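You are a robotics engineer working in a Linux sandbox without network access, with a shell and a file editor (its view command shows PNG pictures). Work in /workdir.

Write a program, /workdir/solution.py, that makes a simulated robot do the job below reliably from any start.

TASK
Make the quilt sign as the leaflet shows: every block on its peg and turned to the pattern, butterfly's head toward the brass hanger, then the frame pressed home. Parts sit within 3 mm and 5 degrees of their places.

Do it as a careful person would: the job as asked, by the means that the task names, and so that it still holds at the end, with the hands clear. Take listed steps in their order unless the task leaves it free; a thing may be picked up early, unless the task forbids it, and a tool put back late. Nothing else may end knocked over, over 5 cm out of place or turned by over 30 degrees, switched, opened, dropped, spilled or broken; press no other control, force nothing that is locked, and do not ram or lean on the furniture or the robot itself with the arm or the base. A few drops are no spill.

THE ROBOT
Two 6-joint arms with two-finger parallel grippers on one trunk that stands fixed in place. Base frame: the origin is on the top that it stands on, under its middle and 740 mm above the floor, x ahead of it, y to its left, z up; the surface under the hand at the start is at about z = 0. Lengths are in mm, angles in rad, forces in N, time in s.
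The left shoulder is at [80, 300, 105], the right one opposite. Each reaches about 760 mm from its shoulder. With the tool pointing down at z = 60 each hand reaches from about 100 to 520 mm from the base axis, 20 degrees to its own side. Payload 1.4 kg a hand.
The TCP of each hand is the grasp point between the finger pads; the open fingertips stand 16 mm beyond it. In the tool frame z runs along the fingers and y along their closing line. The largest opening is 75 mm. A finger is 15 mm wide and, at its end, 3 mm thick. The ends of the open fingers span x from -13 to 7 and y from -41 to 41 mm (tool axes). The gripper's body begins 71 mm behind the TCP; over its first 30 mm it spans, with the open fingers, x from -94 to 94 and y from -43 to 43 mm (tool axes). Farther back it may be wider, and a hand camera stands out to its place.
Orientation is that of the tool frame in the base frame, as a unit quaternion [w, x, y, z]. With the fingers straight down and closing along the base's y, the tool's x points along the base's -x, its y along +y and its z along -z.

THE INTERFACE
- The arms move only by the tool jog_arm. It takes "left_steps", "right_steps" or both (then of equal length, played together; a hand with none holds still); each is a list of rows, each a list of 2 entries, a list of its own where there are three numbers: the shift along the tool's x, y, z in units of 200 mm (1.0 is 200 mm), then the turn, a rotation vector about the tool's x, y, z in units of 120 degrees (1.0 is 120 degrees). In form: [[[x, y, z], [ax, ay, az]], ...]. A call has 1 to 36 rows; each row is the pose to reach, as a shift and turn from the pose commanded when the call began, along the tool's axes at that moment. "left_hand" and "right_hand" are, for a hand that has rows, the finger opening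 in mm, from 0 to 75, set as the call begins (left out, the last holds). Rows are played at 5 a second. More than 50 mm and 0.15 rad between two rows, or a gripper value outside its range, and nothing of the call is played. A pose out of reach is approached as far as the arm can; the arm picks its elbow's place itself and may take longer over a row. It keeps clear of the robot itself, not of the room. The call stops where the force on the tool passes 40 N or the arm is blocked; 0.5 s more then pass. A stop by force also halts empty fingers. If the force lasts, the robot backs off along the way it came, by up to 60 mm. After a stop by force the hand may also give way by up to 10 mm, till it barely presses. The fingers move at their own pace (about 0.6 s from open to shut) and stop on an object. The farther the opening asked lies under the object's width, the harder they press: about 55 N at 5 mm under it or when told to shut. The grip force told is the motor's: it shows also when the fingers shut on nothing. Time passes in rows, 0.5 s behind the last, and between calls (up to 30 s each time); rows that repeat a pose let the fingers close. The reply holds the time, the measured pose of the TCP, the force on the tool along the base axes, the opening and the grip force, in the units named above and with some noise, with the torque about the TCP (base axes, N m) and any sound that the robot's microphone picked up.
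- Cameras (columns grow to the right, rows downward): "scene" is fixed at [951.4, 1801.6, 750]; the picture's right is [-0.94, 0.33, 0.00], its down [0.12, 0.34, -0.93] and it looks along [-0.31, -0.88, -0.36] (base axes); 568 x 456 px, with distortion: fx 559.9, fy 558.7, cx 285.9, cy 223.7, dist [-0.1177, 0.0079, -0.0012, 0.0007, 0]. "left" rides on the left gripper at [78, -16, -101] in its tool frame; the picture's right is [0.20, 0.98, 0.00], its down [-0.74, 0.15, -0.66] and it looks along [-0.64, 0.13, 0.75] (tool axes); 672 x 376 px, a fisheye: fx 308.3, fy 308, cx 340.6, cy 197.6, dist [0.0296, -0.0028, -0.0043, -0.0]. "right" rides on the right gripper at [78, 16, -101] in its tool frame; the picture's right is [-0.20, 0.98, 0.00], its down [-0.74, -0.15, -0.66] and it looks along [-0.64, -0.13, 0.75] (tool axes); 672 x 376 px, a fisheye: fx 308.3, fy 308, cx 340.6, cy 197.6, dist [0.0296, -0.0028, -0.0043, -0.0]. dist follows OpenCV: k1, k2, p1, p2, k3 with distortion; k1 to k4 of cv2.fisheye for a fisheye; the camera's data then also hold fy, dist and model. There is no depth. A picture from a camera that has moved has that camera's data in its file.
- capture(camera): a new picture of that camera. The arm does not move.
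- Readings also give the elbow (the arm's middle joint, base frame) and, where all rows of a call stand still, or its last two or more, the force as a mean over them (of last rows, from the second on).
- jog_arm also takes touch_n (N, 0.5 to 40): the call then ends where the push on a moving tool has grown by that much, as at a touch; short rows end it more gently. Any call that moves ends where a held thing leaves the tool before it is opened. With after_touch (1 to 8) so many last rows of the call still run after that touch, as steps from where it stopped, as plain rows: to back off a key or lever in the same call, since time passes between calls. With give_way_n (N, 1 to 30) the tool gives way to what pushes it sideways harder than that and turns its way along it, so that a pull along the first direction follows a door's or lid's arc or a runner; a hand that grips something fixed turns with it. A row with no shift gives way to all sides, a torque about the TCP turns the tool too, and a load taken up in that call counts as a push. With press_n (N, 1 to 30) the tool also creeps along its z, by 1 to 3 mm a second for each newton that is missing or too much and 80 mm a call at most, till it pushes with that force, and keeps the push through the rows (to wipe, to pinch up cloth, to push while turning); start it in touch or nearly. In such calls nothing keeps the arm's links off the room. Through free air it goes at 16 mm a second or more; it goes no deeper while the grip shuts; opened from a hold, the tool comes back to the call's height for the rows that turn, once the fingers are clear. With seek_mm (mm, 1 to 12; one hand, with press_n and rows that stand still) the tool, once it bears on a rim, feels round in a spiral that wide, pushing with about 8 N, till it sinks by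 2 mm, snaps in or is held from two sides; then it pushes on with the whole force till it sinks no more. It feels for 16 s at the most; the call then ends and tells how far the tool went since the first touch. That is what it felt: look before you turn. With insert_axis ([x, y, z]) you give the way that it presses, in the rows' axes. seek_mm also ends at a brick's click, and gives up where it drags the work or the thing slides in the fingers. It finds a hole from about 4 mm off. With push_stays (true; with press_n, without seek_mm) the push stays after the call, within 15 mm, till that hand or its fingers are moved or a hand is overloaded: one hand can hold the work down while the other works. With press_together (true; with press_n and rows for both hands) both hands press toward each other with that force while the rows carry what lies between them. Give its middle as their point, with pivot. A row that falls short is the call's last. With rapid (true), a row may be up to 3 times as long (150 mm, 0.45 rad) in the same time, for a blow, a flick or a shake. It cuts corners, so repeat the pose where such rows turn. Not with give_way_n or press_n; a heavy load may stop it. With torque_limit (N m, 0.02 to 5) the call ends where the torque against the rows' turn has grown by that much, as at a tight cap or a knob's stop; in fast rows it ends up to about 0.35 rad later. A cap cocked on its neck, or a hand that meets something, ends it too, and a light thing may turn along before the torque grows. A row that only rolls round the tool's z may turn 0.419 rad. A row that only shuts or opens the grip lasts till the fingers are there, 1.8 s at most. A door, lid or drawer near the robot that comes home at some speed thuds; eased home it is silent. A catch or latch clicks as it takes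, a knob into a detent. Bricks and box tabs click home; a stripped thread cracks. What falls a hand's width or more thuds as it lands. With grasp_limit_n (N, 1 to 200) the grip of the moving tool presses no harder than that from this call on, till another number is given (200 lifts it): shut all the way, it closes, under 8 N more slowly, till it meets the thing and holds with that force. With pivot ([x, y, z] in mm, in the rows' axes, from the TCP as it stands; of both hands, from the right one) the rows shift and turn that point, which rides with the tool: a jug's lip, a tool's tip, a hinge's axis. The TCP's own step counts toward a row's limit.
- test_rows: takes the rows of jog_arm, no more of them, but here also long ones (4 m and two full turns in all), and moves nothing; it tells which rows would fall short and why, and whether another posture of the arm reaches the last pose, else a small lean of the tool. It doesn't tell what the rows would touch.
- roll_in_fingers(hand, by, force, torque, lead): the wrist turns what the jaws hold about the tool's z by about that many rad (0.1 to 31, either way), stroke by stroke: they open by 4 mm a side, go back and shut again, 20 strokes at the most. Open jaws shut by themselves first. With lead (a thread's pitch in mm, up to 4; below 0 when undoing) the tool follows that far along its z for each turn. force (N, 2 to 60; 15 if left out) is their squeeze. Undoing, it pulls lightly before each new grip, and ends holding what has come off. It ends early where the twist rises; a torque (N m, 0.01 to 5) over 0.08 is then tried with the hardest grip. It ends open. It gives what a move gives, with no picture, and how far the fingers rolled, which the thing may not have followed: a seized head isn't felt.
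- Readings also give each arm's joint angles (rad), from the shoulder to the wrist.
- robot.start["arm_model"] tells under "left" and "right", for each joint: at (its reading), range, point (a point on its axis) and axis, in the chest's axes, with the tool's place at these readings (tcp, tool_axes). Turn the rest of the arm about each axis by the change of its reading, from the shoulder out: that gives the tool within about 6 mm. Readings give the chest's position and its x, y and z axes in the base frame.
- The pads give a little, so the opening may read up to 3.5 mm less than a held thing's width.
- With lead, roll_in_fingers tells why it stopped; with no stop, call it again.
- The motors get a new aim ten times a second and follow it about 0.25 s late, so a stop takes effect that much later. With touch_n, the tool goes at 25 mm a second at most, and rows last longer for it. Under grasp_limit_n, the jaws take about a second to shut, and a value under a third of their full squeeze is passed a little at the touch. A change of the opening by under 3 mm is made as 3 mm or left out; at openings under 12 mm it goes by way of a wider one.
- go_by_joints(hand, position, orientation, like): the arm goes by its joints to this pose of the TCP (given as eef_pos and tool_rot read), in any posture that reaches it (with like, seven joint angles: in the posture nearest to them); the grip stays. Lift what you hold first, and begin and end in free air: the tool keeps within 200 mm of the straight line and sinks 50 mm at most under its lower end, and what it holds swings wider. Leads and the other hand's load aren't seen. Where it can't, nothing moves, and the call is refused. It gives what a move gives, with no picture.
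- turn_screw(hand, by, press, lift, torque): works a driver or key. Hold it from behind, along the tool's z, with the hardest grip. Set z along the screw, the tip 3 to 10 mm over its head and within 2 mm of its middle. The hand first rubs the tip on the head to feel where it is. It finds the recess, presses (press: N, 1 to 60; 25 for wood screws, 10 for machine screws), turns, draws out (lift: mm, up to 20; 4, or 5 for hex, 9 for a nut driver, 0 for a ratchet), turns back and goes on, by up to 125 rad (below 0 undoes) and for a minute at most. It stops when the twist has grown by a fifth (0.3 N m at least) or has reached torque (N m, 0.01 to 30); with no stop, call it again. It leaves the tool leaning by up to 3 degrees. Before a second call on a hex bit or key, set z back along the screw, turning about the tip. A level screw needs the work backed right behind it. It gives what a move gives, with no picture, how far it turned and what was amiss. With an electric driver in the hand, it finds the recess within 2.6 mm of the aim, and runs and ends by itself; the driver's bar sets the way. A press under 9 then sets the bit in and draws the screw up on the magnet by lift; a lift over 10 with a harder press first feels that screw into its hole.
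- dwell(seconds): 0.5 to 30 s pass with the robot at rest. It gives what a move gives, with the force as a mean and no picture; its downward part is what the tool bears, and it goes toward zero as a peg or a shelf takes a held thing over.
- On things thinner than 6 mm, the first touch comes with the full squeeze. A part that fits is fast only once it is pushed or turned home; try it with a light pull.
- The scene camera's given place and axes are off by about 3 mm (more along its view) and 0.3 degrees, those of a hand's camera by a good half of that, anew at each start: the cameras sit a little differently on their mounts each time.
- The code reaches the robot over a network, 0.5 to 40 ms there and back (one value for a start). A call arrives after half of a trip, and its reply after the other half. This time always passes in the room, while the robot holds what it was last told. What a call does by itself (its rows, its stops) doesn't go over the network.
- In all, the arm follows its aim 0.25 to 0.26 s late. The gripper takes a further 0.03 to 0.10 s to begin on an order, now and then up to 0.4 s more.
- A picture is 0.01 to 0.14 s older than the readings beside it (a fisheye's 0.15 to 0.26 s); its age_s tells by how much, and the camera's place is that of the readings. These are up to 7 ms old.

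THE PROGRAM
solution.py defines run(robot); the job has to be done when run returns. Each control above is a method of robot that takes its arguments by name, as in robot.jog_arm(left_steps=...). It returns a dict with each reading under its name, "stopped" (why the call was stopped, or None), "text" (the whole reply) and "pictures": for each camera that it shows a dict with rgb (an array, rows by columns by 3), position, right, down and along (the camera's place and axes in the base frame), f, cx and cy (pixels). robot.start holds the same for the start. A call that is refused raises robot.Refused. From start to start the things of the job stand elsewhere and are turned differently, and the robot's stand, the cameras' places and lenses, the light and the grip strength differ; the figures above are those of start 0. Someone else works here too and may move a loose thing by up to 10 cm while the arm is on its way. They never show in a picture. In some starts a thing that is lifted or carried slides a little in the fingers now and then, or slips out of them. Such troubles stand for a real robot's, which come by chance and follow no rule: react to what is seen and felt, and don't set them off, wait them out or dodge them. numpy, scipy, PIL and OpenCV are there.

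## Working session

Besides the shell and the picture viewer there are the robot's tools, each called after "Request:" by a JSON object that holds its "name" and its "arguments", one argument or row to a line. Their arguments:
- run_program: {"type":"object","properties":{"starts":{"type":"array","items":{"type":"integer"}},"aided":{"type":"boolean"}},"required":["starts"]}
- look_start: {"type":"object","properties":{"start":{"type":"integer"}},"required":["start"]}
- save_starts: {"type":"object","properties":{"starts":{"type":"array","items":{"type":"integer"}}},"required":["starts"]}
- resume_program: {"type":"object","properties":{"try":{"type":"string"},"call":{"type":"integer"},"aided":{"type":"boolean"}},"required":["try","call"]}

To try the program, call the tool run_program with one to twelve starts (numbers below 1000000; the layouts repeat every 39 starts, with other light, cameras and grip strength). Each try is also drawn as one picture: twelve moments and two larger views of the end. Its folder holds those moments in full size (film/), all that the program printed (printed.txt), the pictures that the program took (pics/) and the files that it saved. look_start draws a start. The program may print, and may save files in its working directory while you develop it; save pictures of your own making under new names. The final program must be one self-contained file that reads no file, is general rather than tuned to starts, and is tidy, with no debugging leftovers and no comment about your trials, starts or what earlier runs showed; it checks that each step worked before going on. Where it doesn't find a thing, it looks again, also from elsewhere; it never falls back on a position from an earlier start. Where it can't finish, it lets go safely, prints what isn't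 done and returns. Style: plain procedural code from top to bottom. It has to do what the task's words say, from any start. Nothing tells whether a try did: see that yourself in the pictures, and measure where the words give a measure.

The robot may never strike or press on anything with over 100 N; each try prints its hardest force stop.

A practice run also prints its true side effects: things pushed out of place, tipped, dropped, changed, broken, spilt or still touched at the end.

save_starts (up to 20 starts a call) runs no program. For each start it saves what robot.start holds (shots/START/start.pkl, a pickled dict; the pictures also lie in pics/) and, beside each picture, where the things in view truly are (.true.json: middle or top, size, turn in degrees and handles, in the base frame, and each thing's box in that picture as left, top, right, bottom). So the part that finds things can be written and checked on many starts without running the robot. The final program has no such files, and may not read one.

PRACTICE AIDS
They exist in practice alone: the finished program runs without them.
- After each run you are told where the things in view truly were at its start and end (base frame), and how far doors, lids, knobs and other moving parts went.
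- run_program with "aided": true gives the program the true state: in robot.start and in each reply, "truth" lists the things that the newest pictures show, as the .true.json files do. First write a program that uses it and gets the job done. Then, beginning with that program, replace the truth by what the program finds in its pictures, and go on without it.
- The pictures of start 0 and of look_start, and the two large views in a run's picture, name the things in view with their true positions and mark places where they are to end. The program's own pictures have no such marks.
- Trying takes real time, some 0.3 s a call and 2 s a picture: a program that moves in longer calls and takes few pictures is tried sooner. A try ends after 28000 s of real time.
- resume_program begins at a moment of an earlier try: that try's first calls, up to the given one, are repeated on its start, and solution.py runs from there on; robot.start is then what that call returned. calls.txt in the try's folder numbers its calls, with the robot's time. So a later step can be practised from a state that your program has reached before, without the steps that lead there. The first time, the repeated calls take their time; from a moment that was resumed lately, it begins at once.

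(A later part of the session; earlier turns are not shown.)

```bash
cd /workdir && cat src/c_arm.py src/d_world.py
```

```text
# ---------------------------------------------------------------- the arms

DOWN = np.diag([-1.0, 1.0, -1.0])
JOINT_LOW = np.array([-2.58, -1.53, 0.04, -1.535, 0.04, -2.058])
JOINT_HIGH = np.array([3.01, 2.05, 3.05, 1.535, 3.10, 2.058])
HOME_JOINTS = np.array([0.0, 0.44, 1.31, 1.41, QUARTER, 0.0])
UPPER_ARM, FOREARM, ELBOW_STRAIGHT = 264.0, np.hypot(245, 60), np.arctan2(60, 245)
FOLD = np.array([0, -1, 2, -1, 0, 0])
SHOULDER_GIVE = np.array([0, 0.008, 0, 0, 0, 0])
JOINT_LAG = np.array([8, 14, 13, 13, 13, 11]) / 1000
JOINT_SAG = np.array([0, 1.5, 3.5, -1.5, 0, 0]) / 1000
DITHER = np.outer([1, 1, -0.8, -0.8, 0.6, 0.6, -0.45, -0.45, 0.3, 0.3, -0.15, -0.15, 0, 0],
                  [0.015, 0.02, -0.02, 0.025, 0.025, 0.025])

# The room that the robot keeps between its parts: balls round the left hand (tool frame), and rods
# (two ends and a radius) round its upper arm's foot plate, the middle pole, the pole's foot and the other arm.
HAND_BALLS = np.array([[79, -19, -122, 32], [-11, 47, -59, 35], [-11, -47, -59, 35], [-68, 41, -77, 45],
                       [-68, -41, -77, 45], [-2, 36, -2, 25], [-2, -36, -2, 25], [-82, 0, -185, 32]])
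BODY_RODS = (([60, 225, 37], [60, 375, 37], 29), ([7, 0, 90], [-164, 0, 495], 10), ([0, 0, -10], [0, 0, 31], 39),
             ([60, -300, 0], [60, -300, 300], 72))
UPPER_ARM_RADIUS = 33

# The calibration: for each arm six joint offsets, a shift and a lean of its foot; then the board's x, y, yaw.
ARM_TERMS = {"left": slice(0, 11), "right": slice(11, 22)}
BOARD_TERMS = slice(22, 25)
ARM_GUESS = np.r_[np.zeros(10), -0.8 * DEG]
ARM_DOUBT = np.r_[np.array([0.6, 0.5, 0.7, 2.5, 2.5, 2.5]) * DEG, 1.2, 1.2, 1.5, 0.3 * DEG, 0.45 * DEG]


def foot(hand):
    return np.array([60.0, 300.0 * SIDE[hand], 104.9])


def forward(hand, q):
    """The tool's pose for the six joint angles."""
    s, q = SIDE[hand], np.moveaxis(np.asarray(q, float), -1, 0)
    return (pose(turn(2, -s * q[0]), foot(hand)) @ pose(turn(1, q[1]), [20, 0, 0])
            @ pose(turn(1, q[2] - QUARTER), [0, 0, UPPER_ARM]) @ pose(turn(1, q[3] - QUARTER), [245, 0, 60])
            @ pose(turn(0, s * (q[4] - QUARTER)) @ turn(2, s * q[5]) @ DOWN, [0, 0, -74]) @ flat(44, 0, 166.25))


def backward(hand, T):
    """The six joint angles for a pose of the tool, NaN where it is out of reach."""
    s, R = SIDE[hand], T[..., :3, :3]
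    x, y, z = np.moveaxis(T[..., :3, 3] - R @ [44, 0, 166.25] - foot(hand), -1, 0)
    azimuth = np.arctan2(y, x)
    M = turn(2, -azimuth) @ R @ DOWN
    pitch = np.arctan2(M[..., 0, 2], M[..., 2, 2])
    out, up = np.hypot(x, y) - 20 + 74 * np.sin(pitch), z + 74 * np.cos(pitch)
    span = np.hypot(out, up)
    with np.errstate(invalid="ignore"):
        shoulder = np.arctan2(out, up) - np.arccos((UPPER_ARM ** 2 + span ** 2 - FOREARM ** 2) / (2 * UPPER_ARM * span))
        elbow = ELBOW_STRAIGHT + np.arccos((span ** 2 - UPPER_ARM ** 2 - FOREARM ** 2) / (2 * UPPER_ARM * FOREARM))
    return np.stack([-s * azimuth, shoulder, elbow, pitch + np.pi - shoulder - elbow,
                     QUARTER - s * np.arcsin(M[..., 1, 2]), s * np.arctan2(M[..., 1, 0], M[..., 1, 1])], -1)


def joint_margin(q):
    """How far, in rad, the nearest joint is from its stop or the elbow from being stretched."""
    margins = np.minimum(q - JOINT_LOW, JOINT_HIGH - q).min(-1)
    return np.nan_to_num(np.minimum(margins, (q[..., 2] - 0.45) / 2), nan=-1.0)


def body_room(hand, q):
    """How far, in mm, the hand is from meeting the robot's own body at these joint angles."""
    mirror = np.array([1, SIDE[hand], 1])
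    T = forward(hand, q)
    balls = T[..., None, :3, 3] + (HAND_BALLS[:, :3] * mirror) @ np.swapaxes(T[..., :3, :3], -1, -2)
    upper = pose(turn(2, -SIDE[hand] * q[..., 0]), foot(hand)) @ pose(turn(1, q[..., 1]), [20, 0, 0])
    rods = [(a * mirror, b * mirror, radius) for a, b, radius in BODY_RODS]
    rods.append((upper[..., None, :3, 3], upper[..., None, :3, 3] + UPPER_ARM * upper[..., None, :3, 2], UPPER_ARM_RADIUS))
    room = np.inf
    for a, b, radius in rods:
        share = np.clip(((balls - a) * (b - a)).sum(-1) / ((b - a) ** 2).sum(-1), 0, 1)
        room = np.minimum(room, np.linalg.norm(balls - a - share[..., None] * (b - a), axis=-1) - radius)
    return np.nan_to_num((room - HAND_BALLS[:, 3]).min(-1))


def arm_error(hand, terms):
    """The shift with which the joints' offsets leave the tool in place at home, and that shift with the arm's lean."""
    home = forward(hand, HOME_JOINTS)[:3, 3]
    shift = terms[6:9] + home - forward(hand, HOME_JOINTS + terms[:6])[:3, 3]
    return shift, flat(*home) @ from_step(np.r_[0, 0, 0, terms[9:11], 0]) @ flat(*(shift - home))


def stretch(hand, q, shift):
    """Half the elbow's bend, and by what share of its length the shift stretches the arm."""
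    bend = (q[..., 2] - ELBOW_STRAIGHT) / 2
    along = (turn(2, -SIDE[hand] * q[..., 0]) @ turn(1, q[..., 1] + bend))[..., 2]
    return bend, along @ shift / (UPPER_ARM + FOREARM)


def true_tool(hand, q, calibration):
    """Where the tool truly is at these readings. Near full stretch the elbow can't follow all of the shift."""
    terms = calibration[ARM_TERMS[hand]]
    shift, error = arm_error(hand, terms)
    q = q + terms[:6] + SHOULDER_GIVE * np.sin(q)
    bend, share = stretch(hand, q, shift)
    return error @ forward(hand, q + FOLD * (np.hypot(bend, share / np.maximum(bend, 0.1)) - bend)[..., None])


def joints_for(job, hand, T):
    """The readings at which the tool is truly at these poses, NaN where there are none."""
    terms = job["calibration"][ARM_TERMS[hand]]
    shift, error = arm_error(hand, terms)
    q = backward(hand, inverse(error) @ T)
    bend, share = stretch(hand, q, shift)
    with np.errstate(invalid="ignore"):
        q = q + FOLD * (np.sqrt((bend ** 2 + np.sqrt(bend ** 4 - 4 * share ** 2)) / 2) - bend)[..., None] - terms[:6]
    return q - SHOULDER_GIVE * np.sin(q)


def reach_margin(job, hand, T):
    """The joints' margin at these poses, as they are read and as they truly stand, or less near the robot's body."""
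    q = joints_for(job, hand, T)
    return np.min([joint_margin(q), joint_margin(backward(hand, T)), (body_room(hand, q) - 6) / 250], 0)


def joints_now(job, hand):
    return np.delete(job["reading"][hand + "_joint angles"], 2)


def tool_now(job, hand):
    return true_tool(hand, joints_now(job, hand), job["calibration"])


def gap_now(job, hand):
    return float(job["reading"][hand + "_finger_gap"])


def force_now(job, hand):
    return np.array(job["reading"][hand + "_ft_force"])


def tips_miss(job, hand, T):
    """How far the fingertips are from where this pose of the tool has them: across, and up or down."""
    miss = apply(tool_now(job, hand), TIP) - apply(T, TIP)
    return np.array([np.hypot(*miss[:2]), abs(miss[2])])


def tool_pose(x, y, z, heading, tilt=0.0):
    """The tool with its fingertips at this place, its front toward the heading, tipped forward by tilt."""
    return pose(turn(2, heading) @ turn(1, -np.asarray(tilt)) @ DOWN, np.stack(np.broadcast_arrays(x, y, z), -1)) @ flat(*-TIP)


def board_pose(calibration):
    x, y, yaw = calibration[BOARD_TERMS]
    return flat(x, y, 0, yaw)


def calibrate(job, hand, q, fit):
    """Kalman update of the calibration from a fit of the board or of a thing that lies flat on the table."""
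    def mismatch(calibration):
        seen = true_tool(hand, q, calibration) @ job["mount"][hand] @ fit["pose"]
        return to_step(inverse(board_pose(calibration) if fit["kind"] == "board" else levelled(seen)) @ seen)[told]

    if fit["kind"] == "board":
        told, slack = np.arange(6), spread(0.7, 0.5, 0.12, 0.12)
    else:
        told, slack = np.arange(2, 5), spread(1, 0.5 + 2e-5 * fit["range"] ** 2, 1.0, 1.0)
    noise = (4 * inverse(fit["info"] + 1e-6 * np.eye(6)) + inverse(slack))[np.ix_(told, told)]
    before, doubt = job["calibration"], job["doubt"]
    estimate = before
    for _ in range(2):
        error = mismatch(estimate)
        H = np.array([mismatch(estimate + 1e-5 * nudge) - error for nudge in np.eye(len(before))]).T / 1e-5
        error, total = error + H @ (before - estimate), H @ doubt @ H.T + noise
        gain = doubt @ H.T @ inverse(total)
        estimate = before - gain @ error
    if error @ inverse(total) @ error < 12 * len(told):
        job["calibration"], job["doubt"] = estimate, doubt - gain @ total @ gain.T
        return True
    return False


def follow(job, hand, joints, gap=None):
    """Plays rows of joint angles. Tells whether they ran to their end."""
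    joints = np.clip(joints, JOINT_LOW, JOINT_HIGH)
    for first in range(0, len(joints), 36):
        part = joints[first:first + 36]
        steps = [to_step(T) for T in inverse(forward(hand, job["command"][hand])) @ forward(hand, part)]
        orders = {hand + "_steps": [[(s[:3] / 200).tolist(), (s[3:] / (120 * DEG)).tolist()] for s in steps]}
        if gap is not None:
            orders[hand + "_hand"] = float(gap)
        try:
            job["reading"] = job["robot"].jog_arm(**orders)
        except job["robot"].Refused:
            note("REFUSED")  #D
            return False
        job["snapped"] |= "snap" in job["reading"]["text"]
        job["command"][hand] = joints_now(job, hand) if job["reading"]["stopped"] else part[-1]
        if job["reading"]["stopped"]:
            return False
    return True


def come_to_rest(job, hand):
    """Waits until the arm has stopped swinging, so that a picture agrees with the readings."""
    for _ in range(5):
        before = joints_now(job, hand)
        job["reading"] = job["robot"].dwell(seconds=0.5)
        if abs(joints_now(job, hand) - before).max() < 0.005:
            return
        note("SWING", abs(joints_now(job, hand) - before).max())  #D


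def in_rows(hand, joints, mm, rad):
    """Rows along a way of joint angles, at most so far apart, and closer where the elbow has to swing."""
    joints = np.asarray(joints)
    fine = np.vstack([np.linspace(a, b, 20, endpoint=False) for a, b in zip(joints, joints[1:])] + [joints[-1:]])
    T = forward(hand, fine)
    turns = Rotation.from_matrix(T[:-1, :3, :3].transpose(0, 2, 1) @ T[1:, :3, :3]).magnitude()
    shifts = np.linalg.norm(np.diff(T[:, :3, 3], axis=0), axis=1)
    length = np.r_[0, np.cumsum(np.max([shifts / mm, turns / rad, abs(np.diff(fine[:, 2])) / rad], 0) + 1e-9)]
    marks = np.linspace(0, length[-1], int(np.ceil(length[-1])) + 1)[1:]
    return np.stack([np.interp(marks, length, angles) for angles in fine.T], -1)

# ---------------------------------------------------------------- what is known of the table

CELL, MAP_CORNER, MAP_SHAPE = 5.0, np.array([-300.0, -900.0]), (260, 360)
MAP_PLACES = MAP_CORNER + CELL * np.moveaxis(np.indices(MAP_SHAPE), 0, -1)
FRAME_SEAT = flat(0, 0, RIM_TOP)
LEVELS, LOW_THINGS, UNSEEN = (0, 20, 45, 65, 85, 110, 140, 180, 230), 45, 300


def thing_boxes(kind, T):
    if kind != "frame":
        return [box(T, BLOCK_HALF, BLOCK_TOP)]
    half = [(FRAME_HALF - FRAME_INNER) / 2, FRAME_HALF]
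    return [box(T @ flat(0, 0, 0, k * QUARTER) @ flat(FRAME_WALL, 0, 0), half, FRAME_TOP) for k in range(4)]


def sign_boxes(job):
    """The board with its cleats and hanger, its pegs, and the parts that are on it."""
    B = board_pose(job["calibration"])
    boxes = [box(B, BOARD_HALF + 18, RIM_TOP + 2), box(B @ flat(0, BOARD_HALF + 18, 0), 18, 5),
             box(B, PITCH + PEG_HALF, PEG_TOP)]
    boxes += [box(B @ T, BLOCK_HALF, BLOCK_TOP) for T in job["placed"].values()]
    boxes += thing_boxes("frame", B @ FRAME_SEAT) if job["frame_on"] else []
    return boxes if job["board_found"] else []


def corners(T, half, margin):
    """Points all over the edges of a box that is widened by the margin."""
    signs = np.array([[x, y, z] for x in (-1, 0, 1) for y in (-1, 0, 1) for z in (-1, 1)])
    return apply(T, signs * (half + [margin, margin, 0]))


def fill_hull(image, points, value):
    cv2.fillConvexPoly(image, cv2.convexHull(np.round(points).astype(np.int32)), float(value))


def held_pose(job):
    """Where the held thing is in its hand's camera frame."""
    return inverse(job["held"]["grip"] @ job["mount"][job["held"]["hand"]])


def camera_of(job, view):
    return true_tool(view["hand"], view["joints"], job["calibration"]) @ job["mount"][view["hand"]]


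def board_seen(job, view):
    """The board's pose as this view shows it, else as it is known."""
    return board_pose(job["calibration"]) if view["board"] is None else camera_of(job, view) @ view["board"]


def take_view(job, hand):
    """Takes a picture, finds the board and the loose blocks in it, and calibrates the arm by them."""
    picture = job["robot"].capture(camera=hand)["pictures"][hand]
    snap(job)  #D
    view = make_view(picture, hand, gap_now(job, hand), job["mount"][hand], job["tint"][hand])
    view.update(hand=hand, joints=joints_now(job, hand), board=None, hiding=[])
    terms = ARM_TERMS[hand]
    job["doubt"][terms, terms] += np.diag(0.04 * ARM_DOUBT) ** 2
    if job["held"]:
        measure_grip(job, view)
        view["hiding"] = thing_boxes(job["held"]["kind"], held_pose(job))
    if not job["board_found"]:
        locate_board(job, view)
    if job["board_found"]:
        guess0 = inverse(camera_of(job, view)) @ board_pose(job["calibration"])  #D
        fit = fit_board(job, view)
        if fit and calibrate(job, hand, view["joints"], fit):
            view["board"] = fit["pose"]
        note("  board", hand, view["board"] is not None, fit and (round(fit["share"], 2), fit["count"], mmdeg(inverse(guess0) @ fit["pose"])))  #D
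    view["fits"] = []
    for fit in find_blocks(view, camera_of(job, view)):
        in_hand = job["held"] and np.linalg.norm((fit["pose"] - held_pose(job))[:3, 3]) < 30
        from_board = inverse(board_seen(job, view)) @ camera_of(job, view) @ fit["pose"]
        on_board = job["board_found"] and abs(from_board[:2, 3]).max() < BOARD_HALF + 12
        if not (in_hand or on_board) and table_around(view, fit["pose"]) > 0.3 and calibrate(job, hand, view["joints"], fit):
            view["fits"].append(fit)
    return view


def same_turn(fit, guess):
    """The fit of a square thing, renamed by quarter turns so that it is turned like the guess."""
    if fit:
        k = round(yaw_of(inverse(fit["pose"]) @ guess) / QUARTER)
        R = np.kron(np.eye(2), turn(2, k * QUARTER))
        fit.update(pose=fit["pose"] @ flat(0, 0, 0, k * QUARTER), info=R.T @ fit["info"] @ R)
    return fit


def fit_board(job, view):
    """The board's fit in this view, or None. As its pegs repeat, only a view of most of it may put it far from its known place."""
    guess = inverse(camera_of(job, view)) @ board_pose(job["calibration"])
    hiding = view["hiding"] or (thing_boxes("frame", guess @ FRAME_SEAT) if job["frame_on"] else [])
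    fit_from = lambda T: fit_model(view, lambda eye: board_edges(job["placed"], eye), T, spread(5, 4, 1.5, 2),
                                   (6, 4, 2.5, 1.2, 0.7), hiding)
    fits = [fit_from(guess)]
    if fits[0]["share"] < 0.75 and fits[0]["sight"] > 50:
        fits += [fit_from(guess @ flat(x, y, 0)) for x in (-11, 0, 11) for y in (-11, 0, 11) if x or y]
        if not job["placed"]:
            fits += filter(None, [same_turn(find_board(view, camera_of(job, view), spread(20, 15, 4, 10)), guess)])
    fits = [f for f in fits if f["share"] > 0.72 and f["count"] >= 45
            and (np.linalg.norm((f["pose"] - guess)[:3, 3]) < 22 or f["share"] > 0.8 and f["count"] > 150)]
    return dict(max(fits, key=lambda f: f["share"]), kind="board") if fits else None


def locate_board(job, view):
    fit = find_board(view, camera_of(job, view), spread(20, 15, 4, 10))
    scores = hanger_scores(view, fit["pose"]) if fit else np.zeros(4)
    if scores.max() > 0.12 and np.sort(scores)[-2] < scores.max() / 3:
        B = camera_of(job, view) @ fit["pose"] @ flat(0, 0, 0, scores.argmax() * QUARTER)
        job["calibration"][BOARD_TERMS], job["board_found"] = [B[0, 3], B[1, 3], yaw_of(B)], True


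def measure_grip(job, view):
    """Finds how the held thing sits in the fingers now."""
    held = job["held"]
    guess = held_pose(job)
    fit = fit_thing(view, held["kind"], guess, spread(3, 3, 4, 4))
    if held["seen"]:
        unmoved = fit_thing(view, held["kind"], guess, spread(0.3, 0.3, 0.5, 0.5), (1.2, 0.7))
        fit = unmoved if unmoved["good"] and unmoved["share"] > fit["share"] - 0.05 else fit
    if not fit["good"] or fit["share"] < 0.8:
        tips = inverse(job["mount"][held["hand"]]) @ flat(*TIP)
        slides = [pose(turn(1, angle * DEG), [x, 0, z]) for angle in (0, -12, 12, -25, 25)
                  for x, z in ((0, 0), (0, 6), (-7, 0), (7, 0))]
        fits = [fit_thing(view, held["kind"], tips @ slide @ inverse(tips) @ guess, spread(5, 5, 8, 8), (6, 4, 2.5, 1.2, 0.7))
                for slide in slides]
        fit = max([fit] + fits, key=merit)
    held["seen"] = fit["good"]
    note("  grip", round(fit["share"], 2), fit["count"], fit.get("face"), fit["good"], mmdeg(inverse(guess) @ fit["pose"]))  #D
    if fit["good"]:
        held["grip"] = inverse(job["mount"][held["hand"]] @ fit["pose"])


def bare_table_at(view, T, kind):
    """Whether the picture plainly shows the table where this thing was thought to be."""
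    points = np.vstack([corners(B, 0.5 * half, 0) for B, half in thing_boxes(kind, T)])
    points = unhidden(points, np.zeros(3), view["hiding"])
    pixels = project(view, points) if len(points) else np.full((1, 2), -1.0)
    table = sample(view["table"], pixels)[sample(view["clear"], pixels) > 0.5]
    return len(table) >= 9 and table.mean() > 0.6 and np.linalg.norm(T[:3, 3]) < 480


def find_missing(job, view, camera):
    """A fit of the thing that left the fingers and may have come to lie on the sign or askew, or None."""
    kind, last = job["missing"]["kind"], job["missing"]["pose"]
    seated = [inverse(camera) @ board_seen(job, view) @ T for T in job["placed"].values()]
    known = seated + [inverse(camera) @ t["measured"] for t in job["loose"] if t["kind"] == kind]
    unexplained = dict(view, clear=view["clear"].copy())
    if kind == "frame":
        guesses = [T for z in (15, 35) for T in frame_guesses(view, camera, z)[:1]]
    else:
        for T, slot in zip(seated, job["placed"]):
            if PATTERN[slot][0] == kind:
                paint = np.array([[1, 1, 0], [-1, 1, 0], [1, -1, 0]]) * BLOCK_HALF + [0, 0, BLOCK_TOP]
                fill_hull(unexplained["clear"], project(view, apply(T, paint)), 0)
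        guesses = [T for z in (10, 33) for T in block_guesses(unexplained, camera, kind, z)]
    boxes = [box(T, BLOCK_HALF - 2, BLOCK_TOP - 2) for T in seated]
    fits = [fit for T in [last] + guesses if apart(T, last) < 200 for fit in fit_askew(view, kind, inverse(camera) @ T, boxes)]
    fits = [f for f in fits if f["good"] and f["share"] > 0.72 and f["range"] < 350
            and all(np.linalg.norm((f["pose"] - T)[:3, 3]) > 12 for T in known if kind != "frame")]
    note("  MISSING", kind, len(guesses), [(round(f["share"], 2), f["count"], mmdeg(camera @ f["pose"])) for f in sorted(fits, key=merit)[-2:]])  #D
    return max(fits, key=merit, default=None)


def note_things(job, view):
    """Brings the list of loose things and the height map up to date. Marks the things that this view shows."""
    camera = camera_of(job, view)
    fits = list(view["fits"])
    if not job["frame_on"] and not (job["held"] and job["held"]["kind"] == "frame"):
        fits += filter(None, [find_frame(view, camera)])
    for thing in job["loose"]:
        thing["seen"] = False
    for fit in fits:
        T, near = camera @ fit["pose"], 35 + 0.05 * fit["range"] if fit["kind"] != "frame" else np.inf
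        matches = [t for t in job["loose"] if t["kind"] == fit["kind"] and apart(t["pose"], T) < near]
        thing = min(matches, key=lambda t: apart(t["pose"], T), default=None) or add_thing(job, fit["kind"], T)
        record(thing, camera, same_turn(fit, inverse(camera) @ thing["pose"]) if fit["kind"] == "frame" else fit)
    for thing in [t for t in job["loose"] if not t["seen"]]:
        guess = inverse(camera) @ thing["pose"]
        if np.linalg.norm(guess[:3, 3]) < 330:
            prior = spread(8, 5, 6, 4) if thing["askew"] else spread(8, 2.5, 1, 4)
            fit = fit_thing(view, thing["kind"], guess, prior, (8, 5, 2.5, 1.2, 0.7), view["hiding"])
            if fit["good"]:
                record(thing, camera, fit, thing["askew"])
        if not thing["seen"] and bare_table_at(view, guess, thing["kind"]):
            forget(job, thing)
    fit = find_missing(job, view, camera) if job["missing"] else None
    if fit:
        record(add_thing(job, fit["kind"], camera @ fit["pose"]), camera, fit, True)
    carve(job, view, camera)


def add_thing(job, kind, T):
    """Enters a loose thing, which may be the one that was missing."""
    thing = {"kind": kind, "pose": T, "range": np.inf, "moves": 0}
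    if job["missing"] and job["missing"]["kind"] == kind and apart(job["missing"]["pose"], T) < 200:
        thing["moves"], job["missing"] = job["missing"]["moves"], None
    job["loose"].append(thing)
    return thing


def record(thing, camera, fit, may_lean=False):
    T = camera @ fit["pose"]
    askew = may_lean and (T[2, 3] > 6 or lean_of(T) > (2.5 if thing["kind"] == "frame" else 7) * DEG)
    if fit["range"] < max(thing["range"], 260) or apart(T, thing["pose"]) > 12 + 0.04 * fit["range"]:
        thing.update(pose=T if askew else levelled(T), range=fit["range"])
    thing.update(seen=True, askew=askew, measured=T if askew else levelled(T, T[2, 3]))


def forget(job, thing):
    job["loose"] = [t for t in job["loose"] if t is not thing]


def mark_missing(job, kind, T, moves=0):
    job["missing"] = {"kind": kind, "pose": T, "moves": moves}


def carve(job, view, camera):
    """Lowers the height map wherever the view looks past a place onto the table or a known low thing."""
    table = view["table"].copy()
    low = table.copy()
    boxes = sign_boxes(job) if view["board"] is not None else []
    boxes += [b for t in job["loose"] if t["seen"] for b in thing_boxes(t["kind"], t["pose"])]
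    for T, half in boxes:
        fill_hull(low, project(view, corners(inverse(camera) @ T, half, 10)), 1)
    clear = view["clear"].copy()
    for T, half in view["hiding"]:
        fill_hull(clear, project(view, corners(T, half, 3)), 0)
    table, low = (cv2.erode((cv2.blur(mask, (3, 3)) > 0.5) * clear, np.ones((5, 5), np.uint8)) for mask in (table, low))
    near = np.linalg.norm(MAP_PLACES - camera[:2, 3], axis=-1) < 700
    for level in LEVELS:
        cells = near & (job["heights"] > level)
        if cells.any() and level < camera[2, 3] - 30:
            points = np.c_[MAP_PLACES[cells], np.full(cells.sum(), level)]
            u, v = np.round(project(view, apply(inverse(camera), points))).astype(int).T
            mask = low if level >= LOW_THINGS else table
            passed = mask[v.clip(0, mask.shape[0] - 1), u.clip(0, mask.shape[1] - 1)] > 0.5
            job["heights"][cells] = np.where(passed, level, job["heights"][cells])


def look(job, hand):
    view = take_view(job, hand)
    note_things(job, view)
    return view


def draw_boxes(boxes, margin):
    heights = np.zeros(MAP_SHAPE, np.float32)
    for T, half in sorted(boxes, key=lambda b: b[0][2, 3] + b[1][2]):
        points = corners(T, half, margin)
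        fill_hull(heights, ((points[:, :2] - MAP_CORNER) / CELL)[:, ::-1], points[:, 2].max())
    return heights


def loose_boxes(job, without=None):
    return [b for t in job["loose"] if t is not without for b in thing_boxes(t["kind"], t["pose"])]


def ground(job):
    """The height of all that the hands must keep clear of."""
    tall = np.where(job["heights"] > LOW_THINGS, job["heights"], 0).astype(np.float32)
    tall = cv2.dilate(cv2.morphologyEx(tall, cv2.MORPH_OPEN, np.ones((3, 3), np.uint8)), np.ones((5, 5), np.uint8))
    return np.maximum(tall, draw_boxes(sign_boxes(job) + loose_boxes(job), 2))


def free_room(job, thing):
    """For each cell of the map, how far bare table reaches all round it once the thing is out of the way."""
    bare = job["heights"] == 0
    if "pose" in thing:
        bare |= draw_boxes(thing_boxes(thing["kind"], thing["pose"]), 25) > 0
    bare = cv2.morphologyEx(bare.astype(np.uint8), cv2.MORPH_CLOSE, np.ones((3, 3), np.uint8))
    bare[draw_boxes(sign_boxes(job) + loose_boxes(job, thing), 2) > 0] = 0
    return CELL * cv2.distanceTransform(bare, cv2.DIST_L2, 5)


def at_places(heights, places):
    i, j = np.moveaxis(np.round((places[..., :2] - MAP_CORNER) / CELL).astype(int), -1, 0)
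    return heights[i.clip(0, MAP_SHAPE[0] - 1), j.clip(0, MAP_SHAPE[1] - 1)]
```

```bash
cd /workdir && cat src/e_plan.py src/f_move.py
```

```text
# ---------------------------------------------------------------- planning

OPENING = {"block": 72.0, "frame": 44.0}
GRIP_DEPTH = {"block": 7.0, "frame": 17.0}
DROOP = {"block": 6.0, "frame": 22.0}
TILTS = np.array([0, 10, 20, 30, 38, 45]) * DEG
TILT_COST = {"table": [0, 0.3, 0.8, 1.5, 4, 9], "block": [0, 3, 8, 16, 50, 100], "frame": [0, 0.5, 1.5, 3, 10, 30]}


def sort_of(kind):
    return "frame" if kind == "frame" else "block"


def hand_points(hand, gap):
    """Points over the outside of the fingers, the gripper, its camera and the wrist, in the tool frame."""
    fingers = [[x, s * (gap / 2 + out), z] for s in (-1, 1) for xs, out, z in
               (((-7, 5), 3, 15), ((-24, 7), 5, -4), ((-50, -20, 7), 12, -33), ((-62, -25, 8), 24, -55)) for x in xs]
    body = [[x, y, -71] for x in (-94, 50, 94) for y in (-43, 0, 43)] + [[x, y, -80] for x in (-55, 5) for y in (-70, 70)]
    camera = [[105, y - 16 * SIDE[hand], -105] for y in (-30, 30)]
    return np.array(fingers + body + camera + [[-90, 0, -170], [-44, -45, -170], [-44, 45, -170]], float)


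def crowding(heights, T, points, clearance):
    """How many of these points, for each pose, lie in or just over something."""
    places = T[..., None, :3, 3] + np.einsum("...ij,nj->...ni", T[..., :3, :3], points)
    return np.clip((at_places(heights, places) + clearance - places[..., 2]) / 10, 0, 1).sum(-1)


def pose_cost(job, hand, T, heights, gap):
    """How awkward it is for the hand to come down to these poses; infinite where it can't."""
    q = joints_for(job, hand, T)
    margin = np.minimum(reach_margin(job, hand, T), reach_margin(job, hand, flat(0, 0, 25) @ T))
    cost = np.full(margin.shape, np.inf)
    ok = margin > 0.02
    cost[ok] = (3 * np.clip(1 - margin[ok] / 0.12, 0, 1) + 0.2 * abs(q[ok][:, 5]) + 8 * np.clip(-q[ok][:, 1] - 0.25, 0, 1)
                + 3 * crowding(heights, T[ok], hand_points(hand, gap), 4))
    for failed in job["failed"]:
        cost += 3 * ((abs(T - failed)[..., :3, 3].max(-1) < 15) & (abs(T - failed)[..., :3, :3].max((-1, -2)) < 0.12))
    return cost


def grip_choices(kind):
    """Tool poses in the thing's frame, and what each costs for a move on the table and for one onto the board."""
    sort, grips, costs = sort_of(kind), [], []
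    for tilt, on_table, on_board in zip(TILTS, TILT_COST["table"], TILT_COST[sort]):
        if sort == "frame":
            for along in (0, -25, 25, -50, 50):
                for heading in (-QUARTER, QUARTER):
                    grips.append(tool_pose(FRAME_WALL, along, FRAME_TOP - GRIP_DEPTH[sort], heading, tilt))
                    costs.append((on_table + (along / 40) ** 2, on_board + (along / 28) ** 2))
            continue
        grips.append(tool_pose(0, 0, BLOCK_TOP - GRIP_DEPTH[sort], 0, tilt))
        costs.append((on_table, on_board))
        if 0 < tilt < 35 * DEG:
            grips.append(tool_pose(0, 0, BLOCK_TOP - GRIP_DEPTH[sort], 0, -tilt))
            costs.append((1.5 * on_table, np.inf))
        if tilt > 25 * DEG:
            for skew, lean, extra in ((12, 0, 2), (-12, 0, 2), (12, 9, 6), (-12, -9, 6)):
                tips = pose(turn(0, lean * DEG), [0, 0, BLOCK_TOP - GRIP_DEPTH[sort]])
                grips.append(tips @ tool_pose(0, 0, 0, skew * DEG, tilt))
                costs.append((on_table + extra, np.inf))
    quarters = pose(turn(2, np.arange(4) * QUARTER), np.zeros(3))
    return (quarters[:, None] @ np.array(grips)).reshape(-1, 4, 4), np.tile(costs, (4, 1))


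def table_spots(job, thing):
    """Poses on bare table where the thing could be set down, and what their narrowness costs."""
    needed, wanted, every = (134, 150, 5) if thing["kind"] == "frame" else (46, 75, 5)
    room, places = free_room(job, thing)[::every, ::every], MAP_PLACES[::every, ::every]
    reach = np.min([np.linalg.norm(places - foot(hand)[:2], axis=-1) for hand in HANDS], 0)
    ok = (room > needed) & (reach > 180) & (reach < 540) & (places[..., 0] > 90) & (abs(places[..., 1]) < 480)
    yaws = np.arange(0, 90 if thing["kind"] == "frame" else 360, 30) * DEG
    spots = pose(turn(2, yaws), np.c_[places[ok], np.zeros(ok.sum())][:, None]).reshape(-1, 4, 4)
    return spots, np.repeat(2 * np.clip((wanted - room[ok]) / (wanted - needed), 0, 1), len(yaws))


def plan_move(job, things, goals):
    """The best next move that brings one of the things toward one of the goals: straight there, or else
    to a spot on the table where a hand can take it anew. None where there is no way."""
    heights, gap = ground(job), OPENING[sort_of(things[0]["kind"])]
    grips, costs = grip_choices(things[0]["kind"])
    put = np.array([pose_cost(job, hand, flat(0, 0, 10) @ goals[:, None] @ grips, heights, gap) for hand in HANDS]) + costs[:, 1]
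    picks = [np.array([pose_cost(job, hand, t["pose"] @ grips, heights, gap) for hand in HANDS]) for t in things]
    best = {"cost": np.inf}
    for thing, pick in zip(things, picks):
        total = pick[:, None] + put + apart(thing["pose"], goals[0]) / 300
        h, goal, g = np.unravel_index(total.argmin(), total.shape)
        if total.min() < best["cost"]:
            best = {"cost": total.min(), "thing": thing, "hand": HANDS[h], "grip": grips[g], "goal": goals[goal], "direct": True}
    for thing, pick in zip(things, picks):
        detour = 4 + 8 * thing["moves"] + pick.min()
        spots, narrow = table_spots(job, thing) if detour + put.min() < best["cost"] else ([], [])
        if len(spots):
            via = np.full((len(HANDS), len(spots), len(grips)), np.inf)
            for h, hand in enumerate(HANDS):
                useful = (pick[h] + costs[:, 0] < (pick + costs[:, 0]).min() + 6) | (put[h].min(0) < put.min() + 6)
                via[h][:, useful] = pose_cost(job, hand, spots[:, None] @ grips[useful], heights, gap)
            way = sum(np.linalg.norm(spots[:, :2, 3] - T[:2, 3], axis=1) for T in (thing["pose"], goals[0]))
            onward = np.minimum((via + put.min(1)[:, None]).min((0, 2)), 200) + narrow + way / 300
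            total = (pick + costs[:, 0])[:, None] + via + onward[:, None] + detour - pick.min()
            h, spot, g = np.unravel_index(total.argmin(), total.shape)
            if total.min() < best["cost"]:
                best = {"cost": total.min(), "thing": thing, "hand": HANDS[h], "grip": grips[g], "goal": spots[spot], "direct": False}
    return best if np.isfinite(best["cost"]) else None


def raised(job, hand, T, rise, pull=0.0):
    """Joint angles with the tool higher by rise, drawn in toward its foot by pull or as far as its reach demands."""
    inward = foot(hand)[:2] - T[:2, 3]
    radius = np.linalg.norm(inward)
    pulls = np.minimum(pull + np.arange(0, 300, 5), max(radius - 190, 0))
    rises = np.r_[np.arange(rise, 0, -10), 0]
    shifts = np.array([[*(inward * p / radius), r] for r in rises for p in pulls])
    poses = pose(np.eye(3), shifts) @ T
    return np.nan_to_num(joints_for(job, hand, poses[np.minimum(reach_margin(job, hand, poses), 0.01).argmax()]))


def level_way(hand, a, b):
    """Joint angles from a to b along which the tool's height changes evenly."""
    q = np.linspace(a, b, 13)
    T = forward(hand, q)
    T[:, 2, 3] = np.linspace(T[0, 2, 3], T[-1, 2, 3], len(T))
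    level = backward(hand, T)
    return np.where((joint_margin(level) > 0)[:, None], level, q)


def plan_way(job, hand, goal):
    """The way of joint angles to the goal that keeps best clear of things, and low while something is held."""
    start, points = job["command"][hand], hand_points(hand, gap_now(job, hand))
    heights, clearance = np.maximum(ground(job), BLOCK_TOP), 12 + 10 * min(job["knocks"], 3)
    if job["held"]:
        sagging = flat(0, 0, -DROOP[sort_of(job["held"]["kind"])])
        boxes = thing_boxes(job["held"]["kind"], inverse(job["held"]["grip"]) @ sagging)
        points = np.vstack([points] + [corners(T, half, 4)[::2] for T, half in boxes])
    ends = [true_tool(hand, q, job["calibration"]) for q in (start, goal)]
    best = (np.inf, None)
    for level in (0, 60, 80, 100, 140):
        for pull in (0, 70, 160, 300):
            tops = [raised(job, hand, T, max(level - apply(T, TIP)[2], 0), pull) for T in ends]
            stations = [start] + tops + [goal]
            way = np.vstack([level_way(hand, a, b) for a, b in zip(stations, stations[1:])])
            q = in_rows(hand, way, 15, 0.08)
            T = true_tool(hand, q, job["calibration"])
            cost = 5 * crowding(heights, T, points, clearance).sum() + 3 * np.clip(8 - body_room(hand, q), 0, None).sum()
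            cost += len(T) * (0.1 + (0.003 if job["held"] else 0) * T[:, 2, 3].mean())
            best = min(best, (cost, way), key=lambda option: option[0])
    note("  way cost", round(best[0], 1))  #D
    return best[1]

# ---------------------------------------------------------------- moving a hand

def go_to_joints(job, hand, q):
    """Goes to these joint angles in a way that also fixes what the arm is commanded to."""
    T = forward(hand, q)
    x, y, z, w = Rotation.from_matrix(T[:3, :3]).as_quat()
    try:
        job["reading"] = job["robot"].go_by_joints(hand=hand, position=T[:3, 3].tolist(), orientation=[w, x, y, z],
                                                   like=np.insert(q, 2, 0).tolist())
        job["command"][hand] = joints_now(job, hand) if job["reading"]["stopped"] else q
    except job["robot"].Refused:
        job["command"][hand] = joints_now(job, hand)


def astray(job, hand):
    """Whether the hand is farther from where it was sent than its soft joints account for."""
    miss = to_step(inverse(forward(hand, job["command"][hand])) @ forward(hand, joints_now(job, hand)))
    return np.linalg.norm(miss[:3]) > 35 or np.linalg.norm(miss[3:]) > 0.1


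def travel(job, hand, goal, gap=None):
    """Takes the hand through free air to these joint angles, and back where it catches. Tells whether it got there."""
    start, way = job["command"][hand], plan_way(job, hand, goal)
    rows = in_rows(hand, way, 22, 0.1) if job["held"] else in_rows(hand, way, 38, 0.135)
    job["bias"][hand] = -JOINT_SAG
    arrived = follow(job, hand, np.vstack([rows, [goal]]), gap)
    come_to_rest(job, hand)
    report(job, hand, "travel", true_tool(hand, goal, job["calibration"]))  #D
    if arrived and astray(job, hand):
        note("RESYNC")  #D
        go_to_joints(job, hand, goal)
        if astray(job, hand):
            note("CAUGHT")  #D
            follow(job, hand, np.vstack([rows[::-1], [start] * 2]))
            arrived = False
    job["knocks"] += not arrived and (not job["held"] or still_held(job))
    return arrived


def park(job, hand):
    """Draws the hand in and turns it outward, out of the other one's way."""
    azimuths = SIDE[hand] * np.array([45, 30, 60, 15]) * DEG
    T = tool_pose(*(foot(hand)[:2, None] + 200 * np.array([np.cos(azimuths), np.sin(azimuths)])), 140, azimuths)
    choice = crowding(ground(job), T, hand_points(hand, 75), 15).argmin()
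    return any(travel(job, hand, raised(job, hand, T[choice], 0), 75) for _ in range(3))


def use_hand(job, hand):
    if job["working"] not in (None, hand):
        park(job, job["working"])
    job["working"] = hand


def move(job, hand, T, mm=12, shake=False, gap=None):
    """A short straight move to this pose, with the joints' friction led ahead of or shaken out."""
    start, goal = job["command"][hand], joints_for(job, hand, T) + job["bias"][hand]
    if not np.isfinite(goal).all():
        return False
    lead = JOINT_LAG * np.clip((goal - joints_now(job, hand)) / 0.02, -1, 1)
    rows = in_rows(hand, level_way(hand, start, goal), mm, 0.1) + lead
    stiffer = np.interp(goal[2], [0.8, 1.5], [1.6, 1.0])
    ending = goal + DITHER * [1, stiffer, stiffer, 1, 1, 1] if shake else [goal + lead, goal]
    moved = follow(job, hand, np.vstack([rows, ending]), gap)
    report(job, hand, "move", T)  #D
    return moved


def settle(job, hand, T, across, up):
    """Brings the fingertips to within these distances of the pose in free air, and learns how the joints sag there."""
    for _ in range(3):
        if not move(job, hand, T, shake=True):
            return False
        off = tips_miss(job, hand, T)
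        if np.linalg.norm(off) > 25:
            return False
        miss = joints_now(job, hand) - joints_for(job, hand, T)
        job["bias"][hand] = np.clip(job["bias"][hand] - (0.8 if np.linalg.norm(off) > 6 else 0.4) * miss, -0.04, 0.04)
        if (off < [across, up]).all():
            break
    return True


def set_fingers(job, hand, gap):
    follow(job, hand, [job["command"][hand]] * 4, gap)
    report(job, hand, "fingers", tool_now(job, hand))  #D


def rise(job, hand, by, gap=None):
    """Lifts the hand straight up from where it is."""
    T = tool_now(job, hand)
    stations = [job["command"][hand]] + [raised(job, hand, T, height) + job["bias"][hand] for height in (min(by, 25), by)]
    risen = follow(job, hand, np.vstack([in_rows(hand, stations, 10, 0.1), stations[-1:]]), gap)
    come_to_rest(job, hand)
    report(job, hand, "rise", flat(0, 0, by) @ T)  #D
    return risen


# ---------------------------------------------------------------- looking round

def look_out(job, hand, azimuth, radius, height):
    """Turns the hand's camera to a part of the table. Tells whether the hand got there."""
    azimuth = SIDE[hand] * azimuth * DEG
    T = tool_pose(foot(hand)[0] + radius * np.cos(azimuth), foot(hand)[1] + radius * np.sin(azimuth), height, azimuth)
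    if radius > 250 and crowding(ground(job), T, hand_points(hand, 75), 15) > 0:
        return False
    use_hand(job, hand)
    return travel(job, hand, raised(job, hand, T, 0), 75)


def looks_at(job, place, count):
    """Gives one view after another of this place, each from another side."""
    headings, tilts, backs = (a.ravel() for a in np.meshgrid(np.arange(0, 360, 20) * DEG, TILTS[::2], (0, 60)))
    T = tool_pose(place[0] - backs * np.cos(headings), place[1] - backs * np.sin(headings), 105, headings, tilts)
    costs = np.array([pose_cost(job, hand, T, ground(job), 75) + 2 * (hand != job["working"]) for hand in HANDS])
    costs += 4 * tilts + backs / 30
    for _ in range(count):
        h, k = np.unravel_index(costs.argmin(), costs.shape)
        if costs[h, k] > 20:
            return
        costs += 6 * np.clip(1 - abs(wrap(headings - headings[k])) / QUARTER, 0, 1)
        use_hand(job, HANDS[h])
        travel(job, HANDS[h], raised(job, HANDS[h], T[k], 0), 75)
        yield look(job, HANDS[h])


def survey(job):
    """Sweeps both cameras over the table, and only then reads the views, with the arms calibrated by all of them."""
    views = []
    for hand in HANDS:
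        for azimuth in (30, -5, -40, -75):
            look_out(job, hand, azimuth, 210, 155)
            views.append(take_view(job, hand))
    for view in views:
        note_things(job, view)


def search(job, found):
    """Looks from one place after another until found() holds."""
    for radius, height, azimuths in ((210, 155, (-58, -22, 12)), (340, 110, (-65, -40, -15, 10, 35)),
                                     (190, 150, (-105, -80, -45, -10, 25, 60))):
        for hand in sorted(HANDS, key=lambda h: h != job["working"]):
            for azimuth in azimuths:
                if found():
                    return True
                note("SEARCH")  #D
                if look_out(job, hand, azimuth, radius, height):
                    look(job, hand)
    return found()


def all_known(job, kind):
    wanted = [PATTERN[slot][0] for slot in PATTERN if slot not in job["placed"]] + ["frame"]
    return sum(t["kind"] == kind for t in job["loose"]) >= wanted.count(kind)


def find_things(job, kind):
    """The loose things of this kind, looked for where none is known. One that lies askew comes before all others."""
    of_kind = lambda: [t for t in job["loose"] if t["kind"] == kind]
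    if job["missing"]:
        for _ in looks_at(job, job["missing"]["pose"][:2, 3], 5):
            if not job["missing"]:
                break
        search(job, lambda: not job["missing"] or all_known(job, kind))
        job["missing"] = None
    search(job, of_kind)
    return [t for t in of_kind() if t["askew"]] or of_kind()
```

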